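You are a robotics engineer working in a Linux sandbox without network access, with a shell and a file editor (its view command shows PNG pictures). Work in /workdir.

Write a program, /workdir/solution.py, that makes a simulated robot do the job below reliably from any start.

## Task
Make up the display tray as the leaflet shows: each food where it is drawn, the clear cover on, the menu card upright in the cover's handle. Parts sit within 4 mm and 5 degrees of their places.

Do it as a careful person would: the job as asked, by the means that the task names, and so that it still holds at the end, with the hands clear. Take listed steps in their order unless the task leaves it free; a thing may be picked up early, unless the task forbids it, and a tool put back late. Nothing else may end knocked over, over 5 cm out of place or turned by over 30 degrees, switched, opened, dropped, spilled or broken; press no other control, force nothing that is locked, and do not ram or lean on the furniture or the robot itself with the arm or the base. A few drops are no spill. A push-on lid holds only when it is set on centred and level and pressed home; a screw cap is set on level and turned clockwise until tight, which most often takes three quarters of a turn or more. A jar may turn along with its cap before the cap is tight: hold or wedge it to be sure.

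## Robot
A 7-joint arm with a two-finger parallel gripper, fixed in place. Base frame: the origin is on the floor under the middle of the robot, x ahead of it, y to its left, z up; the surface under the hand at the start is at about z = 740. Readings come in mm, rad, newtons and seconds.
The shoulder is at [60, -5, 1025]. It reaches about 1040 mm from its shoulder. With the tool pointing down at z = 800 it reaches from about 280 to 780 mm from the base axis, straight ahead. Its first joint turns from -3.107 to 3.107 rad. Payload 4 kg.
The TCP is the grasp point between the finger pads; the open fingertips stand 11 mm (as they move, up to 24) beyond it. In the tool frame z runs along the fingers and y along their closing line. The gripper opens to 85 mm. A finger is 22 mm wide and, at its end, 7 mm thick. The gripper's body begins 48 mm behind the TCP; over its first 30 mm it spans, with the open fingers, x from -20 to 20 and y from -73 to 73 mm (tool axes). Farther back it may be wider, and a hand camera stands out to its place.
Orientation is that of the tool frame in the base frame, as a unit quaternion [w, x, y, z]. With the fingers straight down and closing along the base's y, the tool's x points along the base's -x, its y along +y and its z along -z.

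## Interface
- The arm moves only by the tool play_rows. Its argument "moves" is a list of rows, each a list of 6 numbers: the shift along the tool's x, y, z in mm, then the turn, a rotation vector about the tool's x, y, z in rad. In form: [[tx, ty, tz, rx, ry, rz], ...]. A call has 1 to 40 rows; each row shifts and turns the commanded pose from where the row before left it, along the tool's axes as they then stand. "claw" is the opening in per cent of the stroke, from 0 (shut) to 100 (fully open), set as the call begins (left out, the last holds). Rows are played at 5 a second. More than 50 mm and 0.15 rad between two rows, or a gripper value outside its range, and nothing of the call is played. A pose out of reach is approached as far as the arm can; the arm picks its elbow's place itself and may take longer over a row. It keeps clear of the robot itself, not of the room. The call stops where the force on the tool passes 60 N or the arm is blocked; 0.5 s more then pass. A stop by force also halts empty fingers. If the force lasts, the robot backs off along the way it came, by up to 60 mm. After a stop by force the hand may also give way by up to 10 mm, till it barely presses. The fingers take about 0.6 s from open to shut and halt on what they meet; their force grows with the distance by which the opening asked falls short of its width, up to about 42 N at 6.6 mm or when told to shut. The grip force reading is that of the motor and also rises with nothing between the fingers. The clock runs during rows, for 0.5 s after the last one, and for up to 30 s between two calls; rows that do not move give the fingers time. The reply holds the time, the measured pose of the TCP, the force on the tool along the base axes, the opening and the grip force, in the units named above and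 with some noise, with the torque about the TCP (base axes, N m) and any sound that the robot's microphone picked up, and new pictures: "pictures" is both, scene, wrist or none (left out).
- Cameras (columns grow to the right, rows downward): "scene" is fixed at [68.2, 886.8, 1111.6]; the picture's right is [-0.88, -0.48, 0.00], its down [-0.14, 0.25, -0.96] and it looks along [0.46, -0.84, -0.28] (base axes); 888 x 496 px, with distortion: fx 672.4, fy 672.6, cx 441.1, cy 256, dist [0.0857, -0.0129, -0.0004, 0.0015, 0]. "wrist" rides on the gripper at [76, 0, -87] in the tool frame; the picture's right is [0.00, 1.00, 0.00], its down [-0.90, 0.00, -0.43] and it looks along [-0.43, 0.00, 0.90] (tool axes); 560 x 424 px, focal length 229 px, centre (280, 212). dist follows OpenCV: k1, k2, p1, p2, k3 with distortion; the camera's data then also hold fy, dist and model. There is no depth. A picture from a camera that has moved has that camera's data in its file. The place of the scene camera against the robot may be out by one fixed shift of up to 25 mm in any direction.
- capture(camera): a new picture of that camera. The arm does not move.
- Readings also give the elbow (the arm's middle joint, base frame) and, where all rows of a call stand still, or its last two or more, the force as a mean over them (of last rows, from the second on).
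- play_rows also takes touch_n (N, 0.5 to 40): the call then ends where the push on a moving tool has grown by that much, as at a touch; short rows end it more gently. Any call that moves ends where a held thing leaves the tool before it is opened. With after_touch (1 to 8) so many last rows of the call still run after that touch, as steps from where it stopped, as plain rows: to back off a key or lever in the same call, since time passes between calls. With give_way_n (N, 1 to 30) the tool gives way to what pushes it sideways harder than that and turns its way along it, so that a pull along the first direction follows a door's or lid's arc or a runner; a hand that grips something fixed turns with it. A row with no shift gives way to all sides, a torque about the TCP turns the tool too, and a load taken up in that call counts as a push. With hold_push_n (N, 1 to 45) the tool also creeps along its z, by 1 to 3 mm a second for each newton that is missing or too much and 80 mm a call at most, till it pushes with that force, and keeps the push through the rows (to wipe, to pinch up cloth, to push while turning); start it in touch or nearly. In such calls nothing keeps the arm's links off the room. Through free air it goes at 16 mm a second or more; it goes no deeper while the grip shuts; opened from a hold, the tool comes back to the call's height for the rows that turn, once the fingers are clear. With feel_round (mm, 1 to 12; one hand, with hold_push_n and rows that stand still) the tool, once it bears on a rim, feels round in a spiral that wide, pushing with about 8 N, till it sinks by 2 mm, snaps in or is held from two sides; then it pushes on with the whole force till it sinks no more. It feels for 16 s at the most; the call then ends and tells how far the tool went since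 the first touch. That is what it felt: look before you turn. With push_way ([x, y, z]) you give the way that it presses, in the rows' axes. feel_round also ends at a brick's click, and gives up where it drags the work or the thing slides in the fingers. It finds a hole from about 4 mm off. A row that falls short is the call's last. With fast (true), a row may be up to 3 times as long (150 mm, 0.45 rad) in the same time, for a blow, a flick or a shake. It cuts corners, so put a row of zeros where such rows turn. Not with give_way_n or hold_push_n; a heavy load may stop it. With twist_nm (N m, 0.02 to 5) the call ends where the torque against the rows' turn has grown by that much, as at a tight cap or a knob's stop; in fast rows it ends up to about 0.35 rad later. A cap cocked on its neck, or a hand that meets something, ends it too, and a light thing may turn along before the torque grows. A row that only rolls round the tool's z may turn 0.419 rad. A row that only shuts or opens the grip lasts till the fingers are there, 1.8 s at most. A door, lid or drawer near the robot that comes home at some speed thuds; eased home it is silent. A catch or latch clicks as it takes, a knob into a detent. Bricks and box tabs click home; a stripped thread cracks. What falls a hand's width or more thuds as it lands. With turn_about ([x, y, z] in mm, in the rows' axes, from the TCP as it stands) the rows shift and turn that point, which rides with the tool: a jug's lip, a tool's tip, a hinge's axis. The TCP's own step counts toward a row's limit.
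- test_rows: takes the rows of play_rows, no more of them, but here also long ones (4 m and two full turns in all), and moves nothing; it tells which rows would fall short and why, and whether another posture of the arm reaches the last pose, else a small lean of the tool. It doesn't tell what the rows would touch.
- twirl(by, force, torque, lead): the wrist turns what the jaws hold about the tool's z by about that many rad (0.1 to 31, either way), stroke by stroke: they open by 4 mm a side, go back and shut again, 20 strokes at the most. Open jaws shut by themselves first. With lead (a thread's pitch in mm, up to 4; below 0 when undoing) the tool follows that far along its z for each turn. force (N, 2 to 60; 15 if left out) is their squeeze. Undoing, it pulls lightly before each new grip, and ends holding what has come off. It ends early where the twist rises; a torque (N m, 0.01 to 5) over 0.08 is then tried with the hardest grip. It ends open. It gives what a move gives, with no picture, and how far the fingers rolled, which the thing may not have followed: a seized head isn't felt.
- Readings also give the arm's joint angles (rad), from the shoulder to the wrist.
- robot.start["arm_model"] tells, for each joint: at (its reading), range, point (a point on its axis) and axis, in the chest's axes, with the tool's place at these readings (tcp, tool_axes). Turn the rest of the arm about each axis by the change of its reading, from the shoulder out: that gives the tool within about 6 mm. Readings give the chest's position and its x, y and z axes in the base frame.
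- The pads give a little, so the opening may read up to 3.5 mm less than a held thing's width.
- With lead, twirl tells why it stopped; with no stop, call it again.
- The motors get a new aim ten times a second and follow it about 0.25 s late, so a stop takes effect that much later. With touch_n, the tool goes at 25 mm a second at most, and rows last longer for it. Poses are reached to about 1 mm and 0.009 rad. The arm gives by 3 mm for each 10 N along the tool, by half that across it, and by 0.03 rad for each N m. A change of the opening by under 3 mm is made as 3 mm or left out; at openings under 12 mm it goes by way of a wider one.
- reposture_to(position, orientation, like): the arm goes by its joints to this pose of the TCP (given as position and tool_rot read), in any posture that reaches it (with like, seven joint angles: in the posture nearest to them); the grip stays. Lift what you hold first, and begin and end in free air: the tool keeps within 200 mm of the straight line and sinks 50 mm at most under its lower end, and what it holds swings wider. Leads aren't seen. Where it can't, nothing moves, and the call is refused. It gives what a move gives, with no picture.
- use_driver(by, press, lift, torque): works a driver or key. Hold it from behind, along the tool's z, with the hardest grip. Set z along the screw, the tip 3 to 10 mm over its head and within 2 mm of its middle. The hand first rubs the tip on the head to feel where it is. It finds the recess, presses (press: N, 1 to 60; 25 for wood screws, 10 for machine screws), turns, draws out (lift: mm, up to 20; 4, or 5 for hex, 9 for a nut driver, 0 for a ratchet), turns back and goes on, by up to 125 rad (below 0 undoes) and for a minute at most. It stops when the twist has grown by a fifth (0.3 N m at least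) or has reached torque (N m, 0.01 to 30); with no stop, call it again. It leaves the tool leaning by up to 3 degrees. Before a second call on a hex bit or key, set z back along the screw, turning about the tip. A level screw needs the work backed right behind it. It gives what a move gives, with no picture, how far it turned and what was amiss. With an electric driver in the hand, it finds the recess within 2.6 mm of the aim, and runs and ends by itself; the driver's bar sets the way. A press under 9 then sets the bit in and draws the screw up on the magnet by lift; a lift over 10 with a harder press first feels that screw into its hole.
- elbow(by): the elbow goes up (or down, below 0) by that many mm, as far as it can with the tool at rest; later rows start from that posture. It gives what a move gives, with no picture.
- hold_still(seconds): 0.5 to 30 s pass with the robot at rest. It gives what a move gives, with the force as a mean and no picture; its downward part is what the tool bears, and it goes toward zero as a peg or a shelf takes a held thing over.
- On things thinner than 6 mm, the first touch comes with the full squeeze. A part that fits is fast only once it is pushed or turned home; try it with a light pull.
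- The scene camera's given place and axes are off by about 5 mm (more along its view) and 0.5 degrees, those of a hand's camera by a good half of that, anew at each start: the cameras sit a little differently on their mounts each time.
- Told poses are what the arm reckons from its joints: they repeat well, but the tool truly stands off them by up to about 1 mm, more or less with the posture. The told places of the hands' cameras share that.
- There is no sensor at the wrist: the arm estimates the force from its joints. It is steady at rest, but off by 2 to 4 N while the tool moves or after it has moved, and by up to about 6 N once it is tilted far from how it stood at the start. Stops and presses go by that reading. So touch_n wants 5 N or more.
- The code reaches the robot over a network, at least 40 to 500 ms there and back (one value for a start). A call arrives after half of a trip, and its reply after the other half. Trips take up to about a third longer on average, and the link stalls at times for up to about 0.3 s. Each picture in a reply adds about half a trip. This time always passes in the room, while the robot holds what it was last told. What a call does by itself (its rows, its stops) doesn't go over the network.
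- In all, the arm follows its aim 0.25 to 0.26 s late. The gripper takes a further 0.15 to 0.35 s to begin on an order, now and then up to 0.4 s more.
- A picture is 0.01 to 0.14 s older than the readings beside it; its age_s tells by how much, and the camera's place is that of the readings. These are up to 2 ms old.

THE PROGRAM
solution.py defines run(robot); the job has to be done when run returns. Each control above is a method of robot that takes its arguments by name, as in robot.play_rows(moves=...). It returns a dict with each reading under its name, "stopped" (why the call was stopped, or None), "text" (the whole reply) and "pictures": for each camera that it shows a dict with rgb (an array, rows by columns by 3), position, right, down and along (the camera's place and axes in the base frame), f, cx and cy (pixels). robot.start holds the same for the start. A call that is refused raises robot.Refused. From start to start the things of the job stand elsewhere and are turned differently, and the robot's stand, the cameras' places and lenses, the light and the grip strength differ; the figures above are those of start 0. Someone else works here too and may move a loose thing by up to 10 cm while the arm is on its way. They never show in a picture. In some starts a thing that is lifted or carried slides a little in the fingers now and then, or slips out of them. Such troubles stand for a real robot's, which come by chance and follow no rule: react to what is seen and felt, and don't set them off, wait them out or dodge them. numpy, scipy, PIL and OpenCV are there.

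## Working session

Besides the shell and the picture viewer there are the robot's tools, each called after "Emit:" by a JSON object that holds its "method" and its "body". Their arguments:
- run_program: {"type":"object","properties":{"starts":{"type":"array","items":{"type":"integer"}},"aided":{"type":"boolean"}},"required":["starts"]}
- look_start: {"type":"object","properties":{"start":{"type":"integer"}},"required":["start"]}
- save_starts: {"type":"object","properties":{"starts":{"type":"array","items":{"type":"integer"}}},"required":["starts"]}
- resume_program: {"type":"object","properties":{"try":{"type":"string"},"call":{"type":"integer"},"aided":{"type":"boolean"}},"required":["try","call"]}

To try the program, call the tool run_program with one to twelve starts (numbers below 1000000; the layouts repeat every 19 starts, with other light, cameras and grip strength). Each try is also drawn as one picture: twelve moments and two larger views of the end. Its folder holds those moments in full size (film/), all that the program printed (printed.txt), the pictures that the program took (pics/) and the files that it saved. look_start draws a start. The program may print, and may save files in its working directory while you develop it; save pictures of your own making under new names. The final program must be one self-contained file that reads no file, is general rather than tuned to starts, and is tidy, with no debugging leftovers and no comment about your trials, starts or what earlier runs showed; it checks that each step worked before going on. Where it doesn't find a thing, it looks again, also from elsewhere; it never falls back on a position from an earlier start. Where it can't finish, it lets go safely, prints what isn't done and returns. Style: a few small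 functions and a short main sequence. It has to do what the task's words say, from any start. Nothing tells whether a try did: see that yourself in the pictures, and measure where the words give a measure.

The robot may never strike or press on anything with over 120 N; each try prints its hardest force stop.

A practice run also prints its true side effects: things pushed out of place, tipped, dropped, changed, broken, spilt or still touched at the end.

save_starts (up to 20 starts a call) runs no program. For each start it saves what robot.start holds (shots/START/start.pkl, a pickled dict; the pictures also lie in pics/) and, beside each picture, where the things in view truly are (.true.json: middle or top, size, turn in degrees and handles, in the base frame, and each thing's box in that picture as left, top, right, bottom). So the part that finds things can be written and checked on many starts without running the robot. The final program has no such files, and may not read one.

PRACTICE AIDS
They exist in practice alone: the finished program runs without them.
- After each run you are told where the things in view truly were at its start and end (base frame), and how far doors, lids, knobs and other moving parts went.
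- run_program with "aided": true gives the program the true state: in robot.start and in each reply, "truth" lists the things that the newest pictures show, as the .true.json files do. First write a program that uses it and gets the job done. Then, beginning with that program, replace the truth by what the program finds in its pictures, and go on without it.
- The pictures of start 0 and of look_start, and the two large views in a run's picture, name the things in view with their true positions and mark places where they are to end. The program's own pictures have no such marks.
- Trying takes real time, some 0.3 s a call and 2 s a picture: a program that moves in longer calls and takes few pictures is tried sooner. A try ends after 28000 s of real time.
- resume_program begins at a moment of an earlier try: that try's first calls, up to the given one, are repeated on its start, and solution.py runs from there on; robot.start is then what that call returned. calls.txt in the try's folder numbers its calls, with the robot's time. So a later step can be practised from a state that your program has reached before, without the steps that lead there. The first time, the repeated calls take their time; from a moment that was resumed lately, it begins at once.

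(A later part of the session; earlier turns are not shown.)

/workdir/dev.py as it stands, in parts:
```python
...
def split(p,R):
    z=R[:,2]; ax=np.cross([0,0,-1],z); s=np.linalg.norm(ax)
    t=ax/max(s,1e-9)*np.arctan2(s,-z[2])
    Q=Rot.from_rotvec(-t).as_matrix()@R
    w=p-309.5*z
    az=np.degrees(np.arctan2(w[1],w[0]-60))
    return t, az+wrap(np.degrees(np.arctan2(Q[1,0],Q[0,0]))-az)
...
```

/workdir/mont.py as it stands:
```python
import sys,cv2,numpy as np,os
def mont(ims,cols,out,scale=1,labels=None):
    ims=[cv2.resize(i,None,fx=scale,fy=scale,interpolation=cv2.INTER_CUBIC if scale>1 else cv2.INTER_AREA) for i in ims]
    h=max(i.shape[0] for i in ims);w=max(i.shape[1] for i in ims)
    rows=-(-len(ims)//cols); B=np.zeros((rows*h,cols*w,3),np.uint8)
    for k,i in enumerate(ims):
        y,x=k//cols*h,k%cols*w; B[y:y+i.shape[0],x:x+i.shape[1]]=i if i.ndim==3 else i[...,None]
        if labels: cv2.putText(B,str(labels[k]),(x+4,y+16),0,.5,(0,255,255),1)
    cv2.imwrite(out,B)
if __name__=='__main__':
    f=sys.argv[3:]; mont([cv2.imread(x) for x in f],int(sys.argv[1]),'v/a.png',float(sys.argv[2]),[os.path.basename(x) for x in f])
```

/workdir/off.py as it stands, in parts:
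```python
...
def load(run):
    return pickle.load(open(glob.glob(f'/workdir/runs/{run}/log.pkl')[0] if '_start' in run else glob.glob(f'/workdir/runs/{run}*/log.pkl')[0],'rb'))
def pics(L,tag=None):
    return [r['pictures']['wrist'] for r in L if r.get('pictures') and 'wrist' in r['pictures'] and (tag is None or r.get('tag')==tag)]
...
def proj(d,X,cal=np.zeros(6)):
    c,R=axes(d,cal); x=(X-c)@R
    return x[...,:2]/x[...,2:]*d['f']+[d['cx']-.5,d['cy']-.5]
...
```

View /workdir/v/a.png

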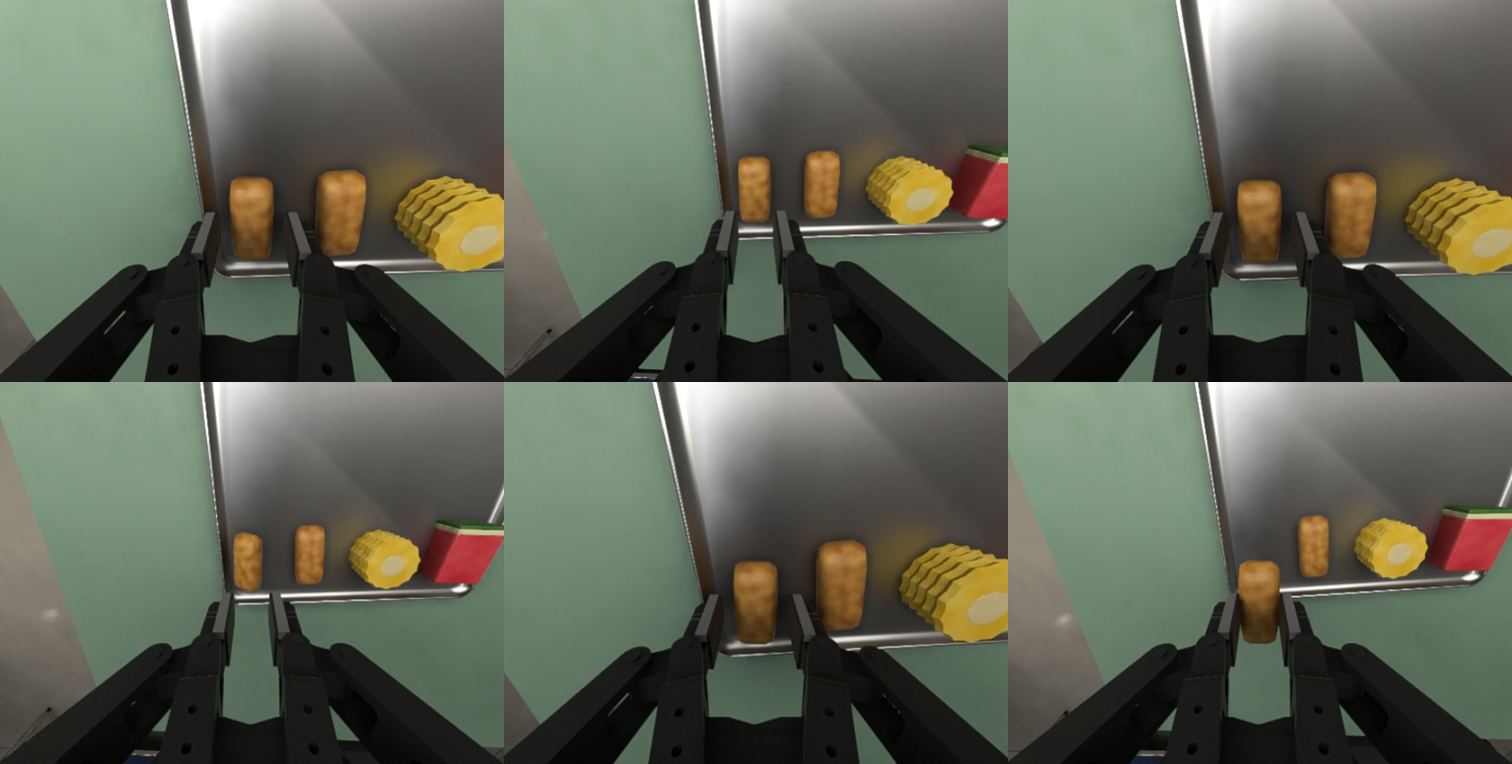

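Emit:
{"method": "run_program", "body": {"starts": [4,10,12,13,16,18], "aided": true}}

```text
start 4: the program ran to its end; ended at 348 s after 142 calls; force stops 0; side effects: none; picture: runs/019_start4/film.png
truly, at the start (base frame, mm): display tray middle [511.0, -93.0, 763.0], turned 73.0 degrees; rice block middle [551.0, 345.0, 763.0], turned 22.0 degrees; vegetable fritter middle [585.0, 271.0, 755.0], turned -48.0 degrees; fried chicken piece middle [612.0, 194.0, 759.0], turned 29.0 degrees; tempeh finger middle [447.0, 323.0, 753.0], turned 20.0 degrees; tempeh finger middle [470.0, 274.0, 753.0], turned 25.0 degrees; corn round middle [492.0, 214.0, 761.0], turned -68.0 degrees; watermelon block middle [522.0, 148.0, 757.0], turned -72.0 degrees; clear tray cover middle [589.0, -445.0, 776.0], turned -28.0 degrees; menu card middle [770.0, 27.0, 778.0], turned -97.0 degrees
truly, at the end (base frame, mm): display tray middle [512.0, -93.0, 763.0], turned 73.0 degrees; rice block middle [441.0, -27.0, 762.0], turned 74.0 degrees; vegetable fritter middle [513.0, -44.0, 754.0], turned 72.0 degrees; fried chicken piece middle [605.0, -75.0, 758.0], turned 133.0 degrees; tempeh finger middle [416.0, -101.0, 753.0], turned -17.0 degrees; corn round middle [498.0, -142.0, 760.0], turned 146.0 degrees; watermelon block middle [584.0, -167.0, 756.0], turned 163.0 degrees; clear tray cover middle [514.0, -93.0, 813.0], turned 73.0 degrees; menu card middle [515.0, -92.0, 865.0], turned -17.0 degrees; card stand middle [771.0, 26.0, 751.0], turned -7.0 degrees; leaflet middle [927.0, -120.0, 873.0], turned -90.0 degrees
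fritter t-5 p0 (40.8, 6.5) (40.8, 6.6) (-1 -1 -1 0 0) (-4 -1 -2 -1 2) F0 placed (1 4 0 -1 0) tray (1 0 0)
rice    t0 p0 (51.6, 7.3) (51.6, 7.5) (1 0 -1 0 0) (1 0 0 1 0) F-0 placed (1 -1 0 0 0) tray (0 0 0)
chicken t-2 p0 (44.9, 6.7) (44.9, 6.9) (-0 1 -1 0 0) (1 -1 -1 -0 0) F2 placed (1 0 0 -1 0) tray (0 0 0)
tempeh  t0 p0 (24.8, 4.6) (24.4, 4.6) (1 0 0 0 0) (1 0 0 0 0) F-2 placed (-0 -0 0 0 0) tray (0 0 0)
   pushed [-89.5 -35.7   3.    0.    0. ] tray [0. 0. 0.]
  !go tempeh:lift err [-0. -0.  1.] 22.4 stopped in row 3: the held thing left the tool; th
SLIP tempeh [  2.3  -7.7 -78.9   1.9  60. ] [ 1. -8. -3.  2. 60.] stopped in row 3: the held thing left the tool; the commanded pose is now the measured one 22.4
tempeh  t0 p0 (24.1, 3.9) (24.1, 4.2) (0 0 -2 0 60) (-0 0 -1 0 59) F-0 placed (1 2 -3 0 60) tray (0 0 0)
melon   t90 p0 (38.7, 7.2) (38.7, 7.0) (0 -1 -1 0 0) (1 2 0 0 0) F1 placed (2 1 0 0 0) tray (0 0 0)
corn    t102 p0 (44.9, 9.6) (43.9, 7.6) (0 0 1 0 0) (1 1 -1 -4 0) F2 placed (1 0 0 -4 0) tray (0 0 0)
  !go cover:lift err [  0.  -0. -10.] 0.0 stopped in row 5: the held thing left the tool; th
  lifted [-1.  2.  0.  1.  0.] 0.0
cover p0 over [ 1.2 -0.7 71.  90.   0. ]
  placed [ 1.9  0.6 37.  90.   0. ]
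card pitch 0 69.9 18.0
  lift [ 1.  0. 22.  0.  0.]
  over [  0.3  -1.    1.  -90.    2. ] 69.9
  touch [ -0.1   0.4 -13.8] [ 2.9  0.9 95.   0.   2. ]
  placed [ 2.2 -0.4 95.   0.   5. ]
  regrip 2.9 [ 2.2 -0.4 95.   0.   0. ] [ 2.6  1.8 95.   0.   3. ]

start 10: the program ran to its end; ended at 268 s after 131 calls; force stops 0; side effects: none; picture: runs/019_start10/film.png
truly, at the start (base frame, mm): display tray middle [682.0, -83.0, 763.0], turned 176.0 degrees; rice block middle [648.0, 379.0, 763.0], turned 12.0 degrees; vegetable fritter middle [669.0, 300.0, 755.0], turned -58.0 degrees; fried chicken piece middle [682.0, 220.0, 759.0], turned 19.0 degrees; tempeh finger middle [542.0, 377.0, 753.0], turned 10.0 degrees; tempeh finger middle [556.0, 324.0, 753.0], turned 15.0 degrees; corn round middle [567.0, 261.0, 761.0], turned -78.0 degrees; watermelon block middle [585.0, 191.0, 757.0], turned -82.0 degrees; clear tray cover middle [575.0, -455.0, 776.0], turned -149.0 degrees; menu card middle [790.0, 249.0, 778.0], turned -90.0 degrees
truly, at the end (base frame, mm): display tray middle [683.0, -82.0, 763.0], turned 176.0 degrees; rice block middle [634.0, -166.0, 762.0], turned -4.0 degrees; vegetable fritter middle [639.0, -91.0, 754.0], turned 175.0 degrees; fried chicken piece middle [645.0, 5.0, 758.0], turned -124.0 degrees; tempeh finger middle [712.0, -173.0, 753.0], turned -94.0 degrees; tempeh finger middle [743.0, -174.0, 753.0], turned -94.0 degrees; corn round middle [735.0, -86.0, 760.0], turned -107.0 degrees; watermelon block middle [740.0, 3.0, 756.0], turned -94.0 degrees; clear tray cover middle [684.0, -81.0, 813.0], turned 176.0 degrees; menu card middle [686.0, -82.0, 865.0], turned -94.0 degrees; leaflet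 middle [972.0, -75.0, 873.0], turned -91.0 degrees; card stand middle [791.0, 249.0, 751.0], turned 0.0 degrees
fritter t175 p0 (41.1, 7.4) (40.8, 6.4) (-0 1 -1 0 0) (-1 1 -2 0 0) F2 placed (1 -1 0 -1 0) tray (0 1 0)
rice    t0 p0 (51.7, 7.6) (51.7, 7.8) (1 1 0 0 0) (-1 1 -1 0 0) F-0 placed (1 -1 0 0 0) tray (0 0 0)
chicken t-2 p0 (45.2, 7.2) (45.2, 6.7) (-0 1 0 0 0) (1 1 0 0 0) F-1 placed (2 -2 0 0 0) tray (0 0 0)
tempeh  t0 p0 (24.8, 7.4) (24.8, 6.5) (-0 1 0 0 0) (-0 1 -1 0 2) F-1 placed (1 -2 0 0 0) tray (0 0 0)
   pushed [ -88.7  -36.3    3.  -180.     0. ] tray [0. 0. 0.]
tempeh  t0 p0 (24.8, 7.7) (24.8, 7.2) (1 0 0 0 0) (1 0 0 0 0) F-1 placed (1 -0 0 0 0) tray (1 0 0)
melon   t90 p0 (38.8, 6.3) (38.8, 6.4) (1 0 0 0 0) (0 -0 -1 0 0) F-0 placed (-0 0 0 0 0) tray (0 0 0)
corn    t102 p0 (44.9, 8.8) (44.9, 8.8) (0 0 0 0 0) (-1 -0 0 -0 1) F-0 placed (-0 -1 0 -0 0) tray (0 0 0)
cover p0 over [ 1.   0.1 70.  90.   0. ]
  placed [ 1.   0.1 37.  90.   0. ]
card pitch 11 70.0 17.9
  lift [ 0.  1. 22.  0.  0.]
  over [ 0.  0. -2. 89.  2.] 70.0
  touch [ -0.   -0.4 -12.5] [  1.    0.1  95.  179.    2. ]
  placed [   0.9    1.1   95.  -180.     5. ]
  regrip 2.7 [   0.1   -1.    95.  -180.     0. ] [   0.2   -3.    95.  -180.     5. ]

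start 12: the program ran to its end; ended at 285 s after 131 calls; force stops 0; side effects: none; picture: runs/019_start12/film.png
truly, at the start (base frame, mm): display tray middle [526.0, 45.0, 763.0], turned -101.0 degrees; rice block middle [541.0, 474.0, 763.0], turned 18.0 degrees; vegetable fritter middle [570.0, 398.0, 755.0], turned -52.0 degrees; fried chicken piece middle [591.0, 319.0, 759.0], turned 25.0 degrees; tempeh finger middle [436.0, 460.0, 753.0], turned 16.0 degrees; tempeh finger middle [455.0, 410.0, 753.0], turned 21.0 degrees; corn round middle [473.0, 348.0, 761.0], turned -72.0 degrees; watermelon block middle [497.0, 281.0, 757.0], turned -76.0 degrees; clear tray cover middle [629.0, -380.0, 776.0], turned 61.0 degrees; menu card middle [742.0, 265.0, 778.0], turned -109.0 degrees
truly, at the end (base frame, mm): display tray middle [525.0, 46.0, 763.0], turned -101.0 degrees; rice block middle [604.0, -12.0, 762.0], turned 80.0 degrees; vegetable fritter middle [530.0, 0.0, 754.0], turned -101.0 degrees; fried chicken piece middle [435.0, 18.0, 758.0], turned -40.0 degrees; tempeh finger middle [620.0, 63.0, 753.0], turned -10.0 degrees; tempeh finger middle [626.0, 94.0, 753.0], turned -11.0 degrees; corn round middle [535.0, 97.0, 760.0], turned -24.0 degrees; watermelon block middle [447.0, 114.0, 756.0], turned -11.0 degrees; clear tray cover middle [525.0, 48.0, 813.0], turned 79.0 degrees; menu card middle [525.0, 48.0, 865.0], turned -11.0 degrees; leaflet middle [928.0, 48.0, 873.0], turned -99.0 degrees; card stand middle [742.0, 265.0, 751.0], turned -19.0 degrees; portion pan middle [516.0, 384.0, 746.0], turned -72.0 degrees
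fritter t175 p0 (40.7, 6.5) (40.7, 6.3) (-0 1 -2 -0 0) (-2 0 0 0 0) F4 placed (-0 0 0 0 0) tray (-1 0 0)
rice    t0 p0 (51.5, 6.1) (51.5, 5.7) (1 0 -1 0 0) (-1 -1 -1 1 0) F2 placed (-1 -1 0 0 0) tray (0 0 0)
chicken t-2 p0 (45.4, 8.4) (45.4, 8.2) (-0 1 0 0 0) (-1 0 0 0 0) F-1 placed (-0 -1 0 0 0) tray (0 0 0)
tempeh  t0 p0 (24.5, 9.8) (24.5, 9.7) (1 0 0 0 0) (-1 0 0 0 0) F-2 placed (-0 -0 0 0 0) tray (0 0 0)
   pushed [ -90.   -34.8    3.  -179.     0. ] tray [0. 0. 0.]
tempeh  t0 p0 (24.8, 8.9) (24.8, 8.7) (0 0 0 0 0) (-1 0 -1 0 0) F0 placed (-1 -0 0 0 0) tray (0 1 0)
melon   t90 p0 (38.5, 7.0) (38.5, 7.5) (-0 1 0 0 0) (-1 0 0 0 0) F-1 placed (0 -1 0 0 0) tray (0 0 0)
corn    t102 p0 (44.6, 12.9) (44.6, 12.4) (0 1 0 -0 0) (0 -0 1 -0 0) F-1 placed (-0 -1 0 -0 0) tray (0 0 0)
cover p0 over [  1.    0.2  70.  -90.    0. ]
  placed [  0.2  -1.   37.  -90.    0. ]
card pitch 4 69.8 18.4
  lift [ 0. -1. 22.  0.  0.]
  over [ -1.2   0.8  -1.  -90.    3. ] 69.8
  touch [ -0.3  -0.4 -13.5] [   1.2   -0.8   95.  -180.     3. ]
  placed [   0.2   -1.    95.  -180.     3. ]
  regrip 2.9 [   0.4   -2.    95.  -180.     0. ] [   0.4   -2.    95.  -180.     0. ]

start 13: the program ran to its end; ended at 264 s after 131 calls; force stops 0; side effects: none; picture: runs/019_start13/film.png
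truly, at the start (base frame, mm): display tray middle [591.0, -105.0, 763.0], turned -74.0 degrees; rice block middle [666.0, 320.0, 763.0], turned -21.0 degrees; vegetable fritter middle [641.0, 242.0, 755.0], turned -91.0 degrees; fried chicken piece middle [607.0, 168.0, 759.0], turned -14.0 degrees; tempeh finger middle [577.0, 376.0, 753.0], turned -23.0 degrees; tempeh finger middle [559.0, 324.0, 753.0], turned -18.0 degrees; corn round middle [534.0, 265.0, 761.0], turned -111.0 degrees; watermelon block middle [510.0, 197.0, 757.0], turned -115.0 degrees; clear tray cover middle [589.0, -456.0, 776.0], turned 57.0 degrees; menu card middle [787.0, 170.0, 778.0], turned -72.0 degrees; portion pan middle [590.0, 265.0, 746.0], turned -111.0 degrees
truly, at the end (base frame, mm): display tray middle [589.0, -104.0, 763.0], turned -74.0 degrees; rice block middle [686.0, -121.0, 762.0], turned -74.0 degrees; fried chicken piece middle [522.0, -170.0, 758.0], turned -14.0 degrees; tempeh finger middle [666.0, -47.0, 753.0], turned 17.0 degrees; corn round middle [575.0, -57.0, 760.0], turned 158.0 degrees; watermelon block middle [489.0, -80.0, 756.0], turned 16.0 degrees; clear tray cover middle [589.0, -105.0, 813.0], turned 106.0 degrees; menu card middle [590.0, -106.0, 865.0], turned -164.0 degrees; leaflet middle [961.0, -19.0, 873.0], turned -93.0 degrees; card stand middle [787.0, 171.0, 751.0], turned 18.0 degrees
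fritter t175 p0 (40.8, 5.5) (40.8, 4.8) (0 1 -2 0 0) (-2 1 -1 -0 0) F2 placed (-0 -0 0 -1 0) tray (-1 0 0)
rice    t0 p0 (51.6, 6.0) (51.6, 5.9) (-1 0 0 0 0) (1 1 0 0 0) F-0 placed (1 1 0 0 0) tray (0 0 0)
chicken t-2 p0 (45.6, 8.4) (45.6, 7.2) (-1 1 0 0 0) (0 1 0 0 0) F0 placed (-0 0 0 -1 0) tray (0 0 0)
tempeh  t0 p0 (24.9, 7.1) (24.9, 8.1) (1 -0 1 0 0) (-0 0 1 0 1) F2 placed (0 0 0 0 0) tray (0 0 0)
   pushed [ -89.7  -33.6    3.  -180.     0. ] tray [0. 0. 0.]
tempeh  t0 p0 (24.9, 8.0) (24.9, 7.8) (0 0 0 0 0) (-1 -0 -1 0 0) F2 placed (0 -0 0 0 0) tray (0 1 0)
melon   t90 p0 (38.7, 5.9) (38.7, 5.5) (-0 -1 0 0 0) (0 0 0 0 0) F0 placed (2 0 0 0 0) tray (0 0 0)
corn    t128 p0 (45.9, 14.0) (45.9, 13.2) (0 0 0 0 0) (-2 -2 0 1 0) F2 placed (0 2 0 1 0) tray (-1 0 0)
cover p0 over [  0.3   1.   70.  -90.    0. ]
  placed [  0.3   1.   37.  -90.    0. ]
card pitch 6 69.9 18.5
  lift [-1.  1. 22.  0.  0.]
  over [ 0.7 -1.2  1.  90.   3. ] 69.9
  touch [  0.3   1.2 -14.4] [ 0.  0. 95.  0.  3.]
  placed [ 0.  0. 95.  0.  3.]
  regrip 2.7 [ 0.3  1.  95.   0.   0. ] [-0.4  2.2 95.   0.   2. ]

start 16: the program ran to its end; ended at 303 s after 131 calls; force stops 0; side effects: none; picture: runs/019_start16/film.png
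truly, at the start (base frame, mm): display tray middle [676.0, 37.0, 763.0], turned 1.0 degrees; rice block middle [634.0, 473.0, 763.0], turned 4.0 degrees; vegetable fritter middle [643.0, 392.0, 755.0], turned -66.0 degrees; fried chicken piece middle [645.0, 311.0, 759.0], turned 11.0 degrees; tempeh finger middle [529.0, 486.0, 753.0], turned 2.0 degrees; tempeh finger middle [535.0, 432.0, 753.0], turned 7.0 degrees; corn round middle [537.0, 368.0, 761.0], turned -86.0 degrees; watermelon block middle [545.0, 297.0, 757.0], turned -90.0 degrees; clear tray cover middle [596.0, -264.0, 776.0], turned -88.0 degrees; menu card middle [796.0, 305.0, 778.0], turned -58.0 degrees; portion pan middle [588.0, 392.0, 746.0], turned -86.0 degrees
truly, at the end (base frame, mm): display tray middle [676.0, 37.0, 763.0], turned 1.0 degrees; rice block middle [717.0, 127.0, 762.0], turned 1.0 degrees; vegetable fritter middle [719.0, 52.0, 754.0], turned 1.0 degrees; fried chicken piece middle [721.0, -45.0, 758.0], turned 60.0 degrees; tempeh finger middle [639.0, 127.0, 753.0], turned 91.0 degrees; corn round middle [627.0, 37.0, 760.0], turned -128.0 degrees; watermelon block middle [628.0, -52.0, 756.0], turned 91.0 degrees; clear tray cover middle [677.0, 35.0, 813.0], turned 1.0 degrees; menu card middle [678.0, 35.0, 865.0], turned -89.0 degrees; leaflet middle [1005.0, 121.0, 873.0], turned -94.0 degrees; card stand middle [796.0, 306.0, 751.0], turned 32.0 degrees
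fritter t-5 p0 (40.8, 7.2) (40.8, 7.1) (1 0 0 0 0) (0 1 0 0 0) F1 placed (-1 -0 0 0 0) tray (0 0 0)
rice    t0 p6 (51.2, 8.3) (51.2, 8.0) (0 1 -2 0 2) (0 1 1 0 0) F-1 placed (-1 1 0 0 0) tray (0 0 0)
chicken t-2 p0 (45.2, 8.4) (44.8, 8.7) (1 1 0 -1 0) (0 0 0 -1 0) F-2 placed (-1 0 0 -1 0) tray (0 0 0)
tempeh  t0 p0 (24.4, 11.2) (24.4, 10.9) (1 1 0 0 0) (-1 -0 -1 0 0) F-2 placed (-2 0 0 0 0) tray (0 0 0)
   pushed [ -90.6  -34.4    3.  -180.     0. ] tray [0. 0. 0.]
tempeh  t0 p0 (24.8, 8.8) (24.8, 9.4) (0 0 -1 0 0) (-1 0 0 0 1) F-0 placed (-1 -0 0 0 0) tray (0 0 0)
melon   t270 p0 (38.8, 8.3) (38.8, 8.4) (0 0 0 0 0) (-1 -0 -1 0 0) F-2 placed (-1 2 0 0 0) tray (0 0 0)
corn    t128 p0 (46.0, 20.2) (46.0, 20.6) (-1 1 -1 0 0) (-2 2 0 -0 0) F1 placed (-1 2 0 -0 0) tray (0 0 0)
cover p0 over [ 2.  1. 67. 90.  1.]
  placed [ 2.  1. 37. 90.  0.]
card pitch 15 70.0 21.0
  lift [ 0.  0. 23.  0.  0.]
  over [ -1.   1.  -1. -90.   2.] 70.0
  touch [ -0.1   0.2 -14.4] [ 2.  1. 95.  0.  2.]
  placed [ 2. -1. 95.  0.  5.]
  regrip 2.8 [ 2.  1. 95.  0.  0.] [ 2.  2. 95.  0.  3.]

start 18: the program ran to its end; ended at 266 s after 131 calls; force stops 0; side effects: none; picture: runs/019_start18/film.png
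truly, at the start (base frame, mm): display tray middle [642.0, -102.0, 763.0], turned -90.0 degrees; rice block middle [609.0, 342.0, 763.0], turned -15.0 degrees; vegetable fritter middle [591.0, 263.0, 755.0], turned -85.0 degrees; fried chicken piece middle [566.0, 185.0, 759.0], turned -8.0 degrees; tempeh finger middle [513.0, 388.0, 753.0], turned -17.0 degrees; tempeh finger middle [501.0, 336.0, 753.0], turned -12.0 degrees; corn round middle [483.0, 274.0, 761.0], turned -105.0 degrees; watermelon block middle [467.0, 204.0, 757.0], turned -109.0 degrees; clear tray cover middle [611.0, -435.0, 776.0], turned 121.0 degrees; menu card middle [779.0, 129.0, 778.0], turned -108.0 degrees; portion pan middle [538.0, 280.0, 746.0], turned -105.0 degrees
truly, at the end (base frame, mm): display tray middle [641.0, -102.0, 763.0], turned -90.0 degrees; rice block middle [729.0, -143.0, 762.0], turned -90.0 degrees; vegetable fritter middle [654.0, -145.0, 754.0], turned -90.0 degrees; fried chicken piece middle [558.0, -146.0, 758.0], turned -30.0 degrees; tempeh finger middle [729.0, -65.0, 753.0], turned 0.0 degrees; corn round middle [641.0, -50.0, 760.0], turned 142.0 degrees; watermelon block middle [551.0, -51.0, 756.0], turned 0.0 degrees; clear tray cover middle [640.0, -103.0, 813.0], turned 90.0 degrees; menu card middle [640.0, -102.0, 865.0], turned -180.0 degrees; leaflet middle [965.0, -86.0, 873.0], turned -88.0 degrees; card stand middle [780.0, 129.0, 751.0], turned -18.0 degrees
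fritter t175 p0 (40.8, 6.5) (40.8, 6.4) (0 0 -1 0 0) (0 0 -2 0 1) F4 placed (0 0 0 0 0) tray (-1 0 0)
rice    t0 p0 (52.0, 6.1) (51.6, 6.4) (1 1 0 0 0) (1 -1 0 0 0) F-1 placed (1 -1 0 0 0) tray (0 0 0)
chicken t-2 p0 (45.2, 7.3) (45.2, 7.8) (0 1 0 -1 0) (0 2 0 0 0) F1 placed (0 -0 0 0 0) tray (0 0 0)
tempeh  t0 p0 (24.8, 6.3) (24.8, 6.0) (0 0 0 0 0) (1 -0 0 0 0) F-0 placed (1 -0 0 0 0) tray (0 0 0)
   pushed [ -88.  -35.    3. -180.    0.] tray [0. 0. 0.]
tempeh  t0 p0 (24.8, 6.2) (24.8, 5.9) (-1 0 0 0 1) (-1 -0 -1 0 1) F-0 placed (-1 -1 0 0 0) tray (0 0 0)
melon   t90 p0 (38.8, 7.3) (38.8, 7.9) (2 -1 0 0 0) (1 -0 0 0 0) F-0 placed (1 0 0 0 0) tray (0 0 0)
corn    t128 p0 (46.0, 15.6) (46.0, 15.4) (0 0 0 0 0) (0 0 -1 1 0) F2 placed (-0 -1 0 1 0) tray (0 0 0)
cover p0 over [  1.  -0.  70. -90.   0.]
  placed [  1.  -0.  37. -90.   0.]
card pitch 3 70.0 17.5
  lift [ 1.  0. 22.  0.  0.]
  over [ 0.  0. -1. 90.  2.] 70.0
  touch [  0.3   0.3 -12.9] [ 1. -0. 95.  0.  2.]
  placed [ 1. -1. 95.  0.  5.]
  regrip 2.8 [ 1.  1. 95.  0.  0.] [ 1. -0. 95.  0.  1.]
```

```bash
cd /workdir; cat > t.py <<'E'
from off import *
ims=[]
for run in (4,10,12,13,16,18):
    L=load('019_start%d'%run); d=pics(L,'leaf')[0]; ims.append(d['rgb'][:300,:,::-1])
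mont(ims,3,'v/b.png',1)
ims=[]
for run,tags in ((10,('tray','rice:over','corn:placed')),(16,('tray','melon:over','tempeh:placed'))):
    L=load('019_start%d'%run)
    for t in tags: ims.append(pics(L,t)[min(1,len(pics(L,t))-1)]['rgb'][:340,:,::-1])
mont(ims,3,'v/a.png',1.15)
E
python t.py
```

```text
(no output)
```

View /workdir/v/b.png

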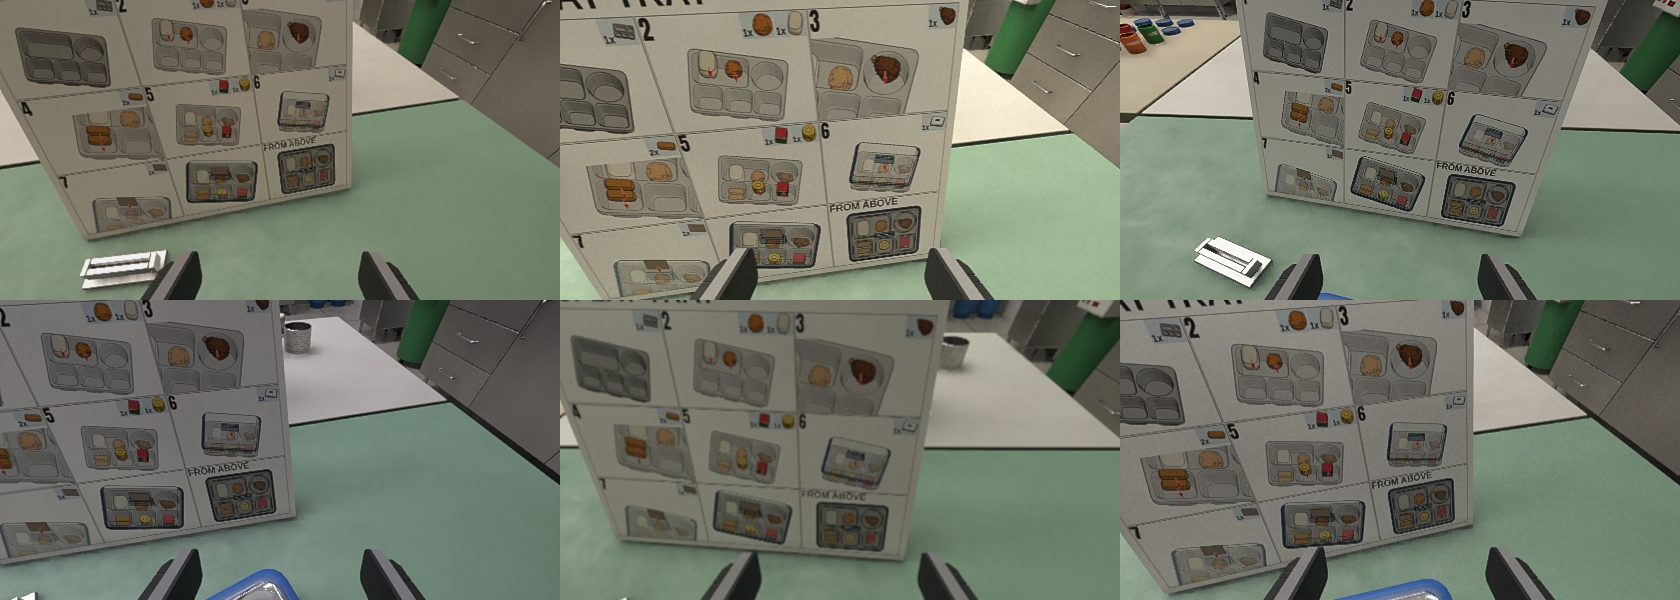

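View /workdir/v/a.png

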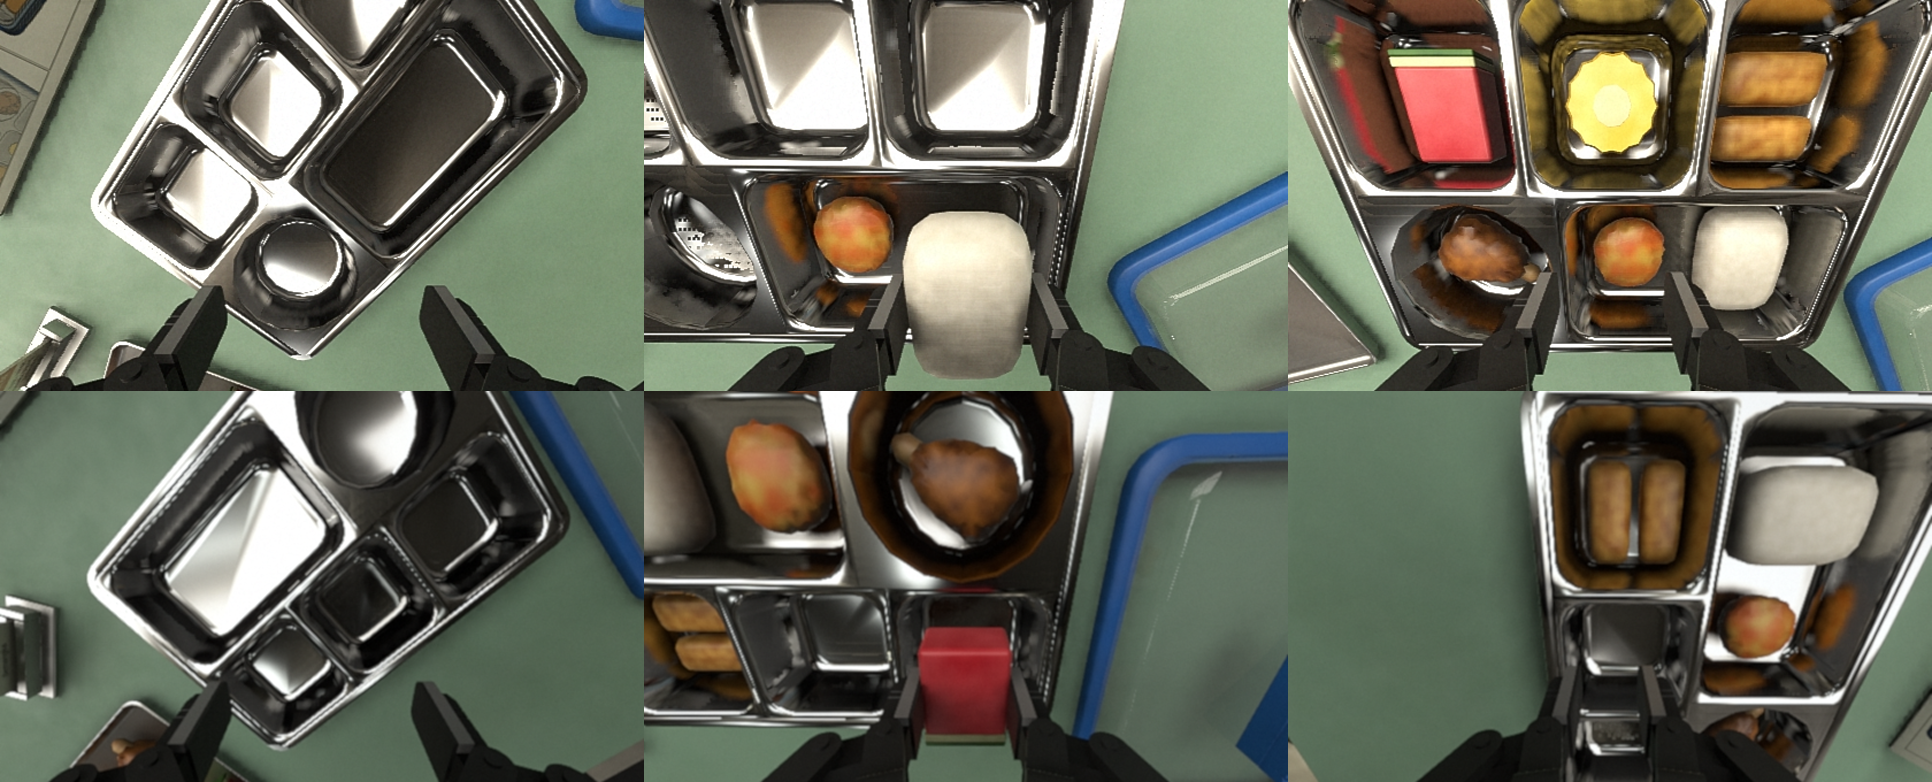

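```bash
cd /workdir; cat > mk.py <<'E'
# compact per-run data sets
import pickle,glob,os,sys,numpy as np
os.makedirs('ds',exist_ok=True)
N={'display tray':'tray','rice block':'rice','vegetable fritter':'fritter','fried chicken piece':'chicken','tempeh finger':'tempeh','corn round':'corn','watermelon block':'melon','clear tray cover':'cover','menu card':'card','card stand':'stand','portion pan':'pan','leaflet':'leaflet'}
for f in sorted(glob.glob('runs/009*/log.pkl')+glob.glob('runs/011*/log.pkl')+glob.glob('runs/017*/log.pkl')+glob.glob('runs/019*/log.pkl')):
    s=int(f.split('start')[1].split('/')[0]); out=[]
    for r in pickle.load(open(f,'rb'))[1:]:
        if r.get('pictures') and 'wrist' in r['pictures']:
            d=dict(r['pictures']['wrist']); d.update(tag=r['tag'],gap=r['finger_gap'],tcp=np.array(r['position']),quat=r['tool_rot'])
            d['truth']=[(N[t['name']],np.array([*t['centre'][:2],t['foot_top_z'][0],t['yaw']-(90 if t['name'] in('display tray','clear tray cover') else 0),t['tilt']],float)) for t in r['truth']]
            out.append(d)
    pickle.dump(out,open(f'ds/{s}.pkl','wb')); print(s,len(out),end='; ')
print({k:v for k,v in d.items() if k not in('rgb','truth')})
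E
python mk.py
cat > t.py <<'E'
from off import *
H=dict(rice=38,fritter=22,chicken=28,tempeh=19,corn=34,melon=26)
S={}
def lc(p): p=np.log(p.astype(float)+8); return np.c_[p[:,0]-p[:,1],p[:,2]-p[:,1],p.mean(1)]
for s in range(19):
    D=pickle.load(open(f'ds/{s}.pkl','rb')); T=[]
    for d in D:
        if d['tag'] in('survey','tray') or d['tag'].endswith(':top'):
            c=lc(d['rgb'][:240:4,::4].reshape(-1,3)); g=c[(c[:,0]+c[:,1]<-.2)&(c[:,2]>3.5)]
            if len(g)>1500: T.append(np.median(g,0)); d['t']=T[-1]
    T=np.array(T); print(s,d['f'],np.median(T,0),T.std(0).round(3),end=' | ')
    for n in list(H)+['cover']:
        A=[]
        for d in D:
            if 't' in d and d['tag'] in ('survey','fritter:top','rice:top','cover:top'):
                for m,p in d['truth']:
                    if m==n:
                        if n=='cover': X=p[:3]+np.array([[149,y,8] for y in range(-80,80,10)])@Rot.from_euler('z',p[3],degrees=True).as_matrix().T
                        else: X=p[:3]+np.array([[x,y,H[n]] for x in range(-15,16,3) for y in range(-7,8,3)])@Rot.from_euler('z',p[3],degrees=True).as_matrix().T
                        q=np.round(proj(d,X)).astype(int); q=q[(q[:,0]>0)&(q[:,0]<560)&(q[:,1]>0)&(q[:,1]<240)]
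                        A.append(lc(d['rgb'][q[:,1],q[:,0]])-np.r_[np.median(T,0)[:2],d['t'][2]])
        A=np.concatenate(A); S.setdefault(n,[]).append(A)
        if n in('rice','melon','chicken'): print(n,np.median(A,0),end=' ')
    print()
for n in S: A=np.concatenate(S[n]); print(n,*np.percentile(A,[5,25,50,75,95],axis=0).T)
E
python t.py
```

```text
0 74; 17 74; 1 73; 11 73; 14 74; 15 73; 2 73; 6 73; 3 77; 5 77; 7 86; 8 78; 9 77; 10 76; 12 76; 13 76; 16 76; 18 76; 4 83; {'position': array([ 601.1, -142.6, 1036.3]), 'right': array([-0.2564, -0.9666,  0.0022]), 'down': array([-0.78  ,  0.2055, -0.5912]), 'along': array([ 0.571 , -0.1534, -0.8065]), 'f': 229.4, 'cx': 280.0, 'cy': 212.0, 'age_s': 0.054, 'tag': 'leaf', 'gap': 84.8, 'tcp': array([ 639.9, -152.5,  929.1]), 'quat': [0.067, 0.851, -0.11, 0.509]}
0 229.4 [-0.15 -0.14  4.92] [0.01 0.01 0.09] | rice [0.18 0.08 0.43] chicken [ 0.53 -0.19 -0.31] melon [ 0.97  0.19 -0.15] 
1 229.4 [-0.08 -0.2   4.76] [0.01 0.01 0.09] | rice [0.2  0.09 0.42] chicken [ 0.51 -0.15 -0.26] melon [ 1.    0.2  -0.17] 
2 229.4 [-0.13 -0.21  4.84] [0.01 0.01 0.09] | rice [0.2  0.09 0.42] chicken [ 0.53 -0.17 -0.33] melon [ 0.84  0.18 -0.01] 
3 229.4 [-0.13 -0.16  5.02] [0.01 0.01 0.15] | rice [0.15 0.09 0.38] chicken [ 0.51 -0.19 -0.33] melon [ 1.15  0.2  -0.45] 
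4 229.4 [-0.13 -0.19  4.87] [0.01 0.01 0.1 ] | rice [0.19 0.09 0.39] chicken [ 0.52 -0.17 -0.26] melon [ 1.2   0.22 -0.28] 
5 229.4 [-0.18 -0.16  5.03] [0.01 0.01 0.14] | rice [0.18 0.09 0.36] chicken [ 0.56 -0.24 -0.45] melon [ 1.07  0.21 -0.38] 
6 229.4 [-0.19 -0.13  4.88] [0.01 0.01 0.13] | rice [0.19 0.09 0.46] chicken [ 0.52 -0.17 -0.24] melon [ 0.93  0.19 -0.08] 
7 229.4 [-0.17 -0.16  4.85] [0.01 0.01 0.11] | rice [0.21 0.09 0.38] chicken [ 0.56 -0.2  -0.41] melon [ 1.19  0.22 -0.4 ] 
8 229.4 [-0.12 -0.17  4.97] [0.01 0.01 0.12] | rice [0.16 0.09 0.38] chicken [ 0.51 -0.18 -0.3 ] melon [ 0.88  0.2  -0.12] 
9 229.4 [-0.21 -0.11  5.09] [0.02 0.01 0.15] | rice [0.21 0.11 0.32] chicken [ 0.55 -0.24 -0.41] melon [ 1.18  0.21 -0.4 ] 
10 229.4 [-0.13 -0.2   5.09] [0.01 0.01 0.13] | rice [0.13 0.14 0.34] chicken [ 0.5  -0.17 -0.31] melon [ 0.94  0.19 -0.19] 
11 229.4 [-0.17 -0.15  4.9 ] [0.01 0.01 0.12] | rice [0.19 0.08 0.45] chicken [ 0.54 -0.2  -0.42] melon [ 1.1   0.2  -0.19] 
12 229.4 [-0.17 -0.17  4.75] [0.01 0.01 0.09] | rice [0.2  0.08 0.43] chicken [ 0.53 -0.16 -0.32] melon [ 1.1   0.21 -0.3 ] 
13 229.4 [-0.17 -0.1   4.83] [0.01 0.01 0.12] | rice [0.2  0.08 0.42] chicken [ 0.58 -0.25 -0.44] melon [ 1.21  0.22 -0.39] 
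14 229.4 [-0.2  -0.09  4.87] [0.01 0.01 0.18] | rice [0.2  0.07 0.41] chicken [ 0.51 -0.17 -0.25] melon [ 0.9   0.17 -0.11] 
15 229.4 [-0.12 -0.13  4.96] [0.01 0.01 0.13] | rice [0.18 0.09 0.43] chicken [ 0.5  -0.14 -0.24] melon [ 0.8   0.17 -0.02] 
16 229.4 [-0.17 -0.18  4.77] [0.01 0.01 0.1 ] | rice [0.2  0.09 0.45] chicken [ 0.5  -0.13 -0.21] melon [ 0.94  0.19 -0.09] 
17 229.4 [-0.18 -0.14  4.84] [0.01 0.01 0.15] | rice [0.19 0.08 0.46] chicken [ 0.52 -0.15 -0.23] melon [ 0.9   0.18 -0.1 ] 
18 229.4 [-0.15 -0.14  4.87] [0.01 0.01 0.14] | rice [0.19 0.08 0.4 ] chicken [ 0.58 -0.28 -0.46] melon [ 1.24  0.22 -0.51] 
rice [0.14 0.18 0.19 0.2  0.21] [0.07 0.08 0.09 0.09 0.12] [0.28 0.36 0.41 0.45 0.52]
fritter [0.44 0.51 0.56 0.63 0.73] [-0.6  -0.48 -0.36 -0.28 -0.21] [-0.38 -0.23 -0.11 -0.01  0.11]
chicken [0.42 0.47 0.53 0.59 0.64] [-0.52 -0.32 -0.18 -0.11 -0.04] [-0.69 -0.49 -0.32 -0.17 -0.01]
tempeh [0.39 0.43 0.46 0.49 0.54] [-0.57 -0.49 -0.38 -0.3  -0.22] [-0.44 -0.23 -0.12 -0.02  0.09]
corn [0.2  0.24 0.27 0.32 0.35] [-0.86 -0.6  -0.33 -0.16 -0.11] [-0.22  0.04  0.17  0.25  0.34]
melon [0.69 0.86 0.99 1.18 1.29] [0.15 0.18 0.2  0.21 0.24] [-0.57 -0.4  -0.17 -0.06  0.06]
cover [-0.4  -0.22 -0.07 -0.02  0.08] [0.29 0.4  0.45 0.54 0.62] [-0.71 -0.42 -0.26 -0.14  0.2 ]
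```

```bash
cd /workdir; cat > t.py <<'E'
from off import *
import json
N={'display tray':'tray','rice block':'rice','vegetable fritter':'fritter','fried chicken piece':'chicken','corn round':'corn','watermelon block':'melon','clear tray cover':'cover','menu card':'card','card stand':'stand','portion pan':'pan'}
for s in range(19):
    D=pickle.load(open(f'ds/{s}.pkl','rb'))
    T=json.load(open(glob.glob(f'shots/{s}/pics/*scene.true.json')[0])); T=T if isinstance(T,list) else T['things']
    last={N[t['name']]:np.array(t['centre'][:2]) for t in T if t['name'] in N}; o=[]
    for d in D:
        for n,p in d['truth']:
            if n in ('tempeh','leaflet'): continue
            if n in last and np.hypot(*(p[:2]-last[n]))>4 and not d['tag'].startswith(n) and not(n=='stand' and d['tag'].startswith('card')): o.append((n,d['tag'],(p[:2]-last[n]).tolist()))
            if n in last and np.hypot(*(p[:2]-last[n]))>4 and d['tag'] in(n+':top',n+':hover',n+':down'): o.append((n,d['tag'],(p[:2]-last[n]).tolist()))
            last[n]=p[:2]
    print(s,o)
E
python t.py
```

```text
0 []
1 []
2 []
3 [('cover', 'card:regrip', [4.0, -1.0])]
4 []
5 []
6 []
7 []
8 []
9 []
10 []
11 []
12 []
13 []
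14 [('cover', 'cover:top', [-36.0, 41.0])]
15 []
16 []
17 []
18 []
```

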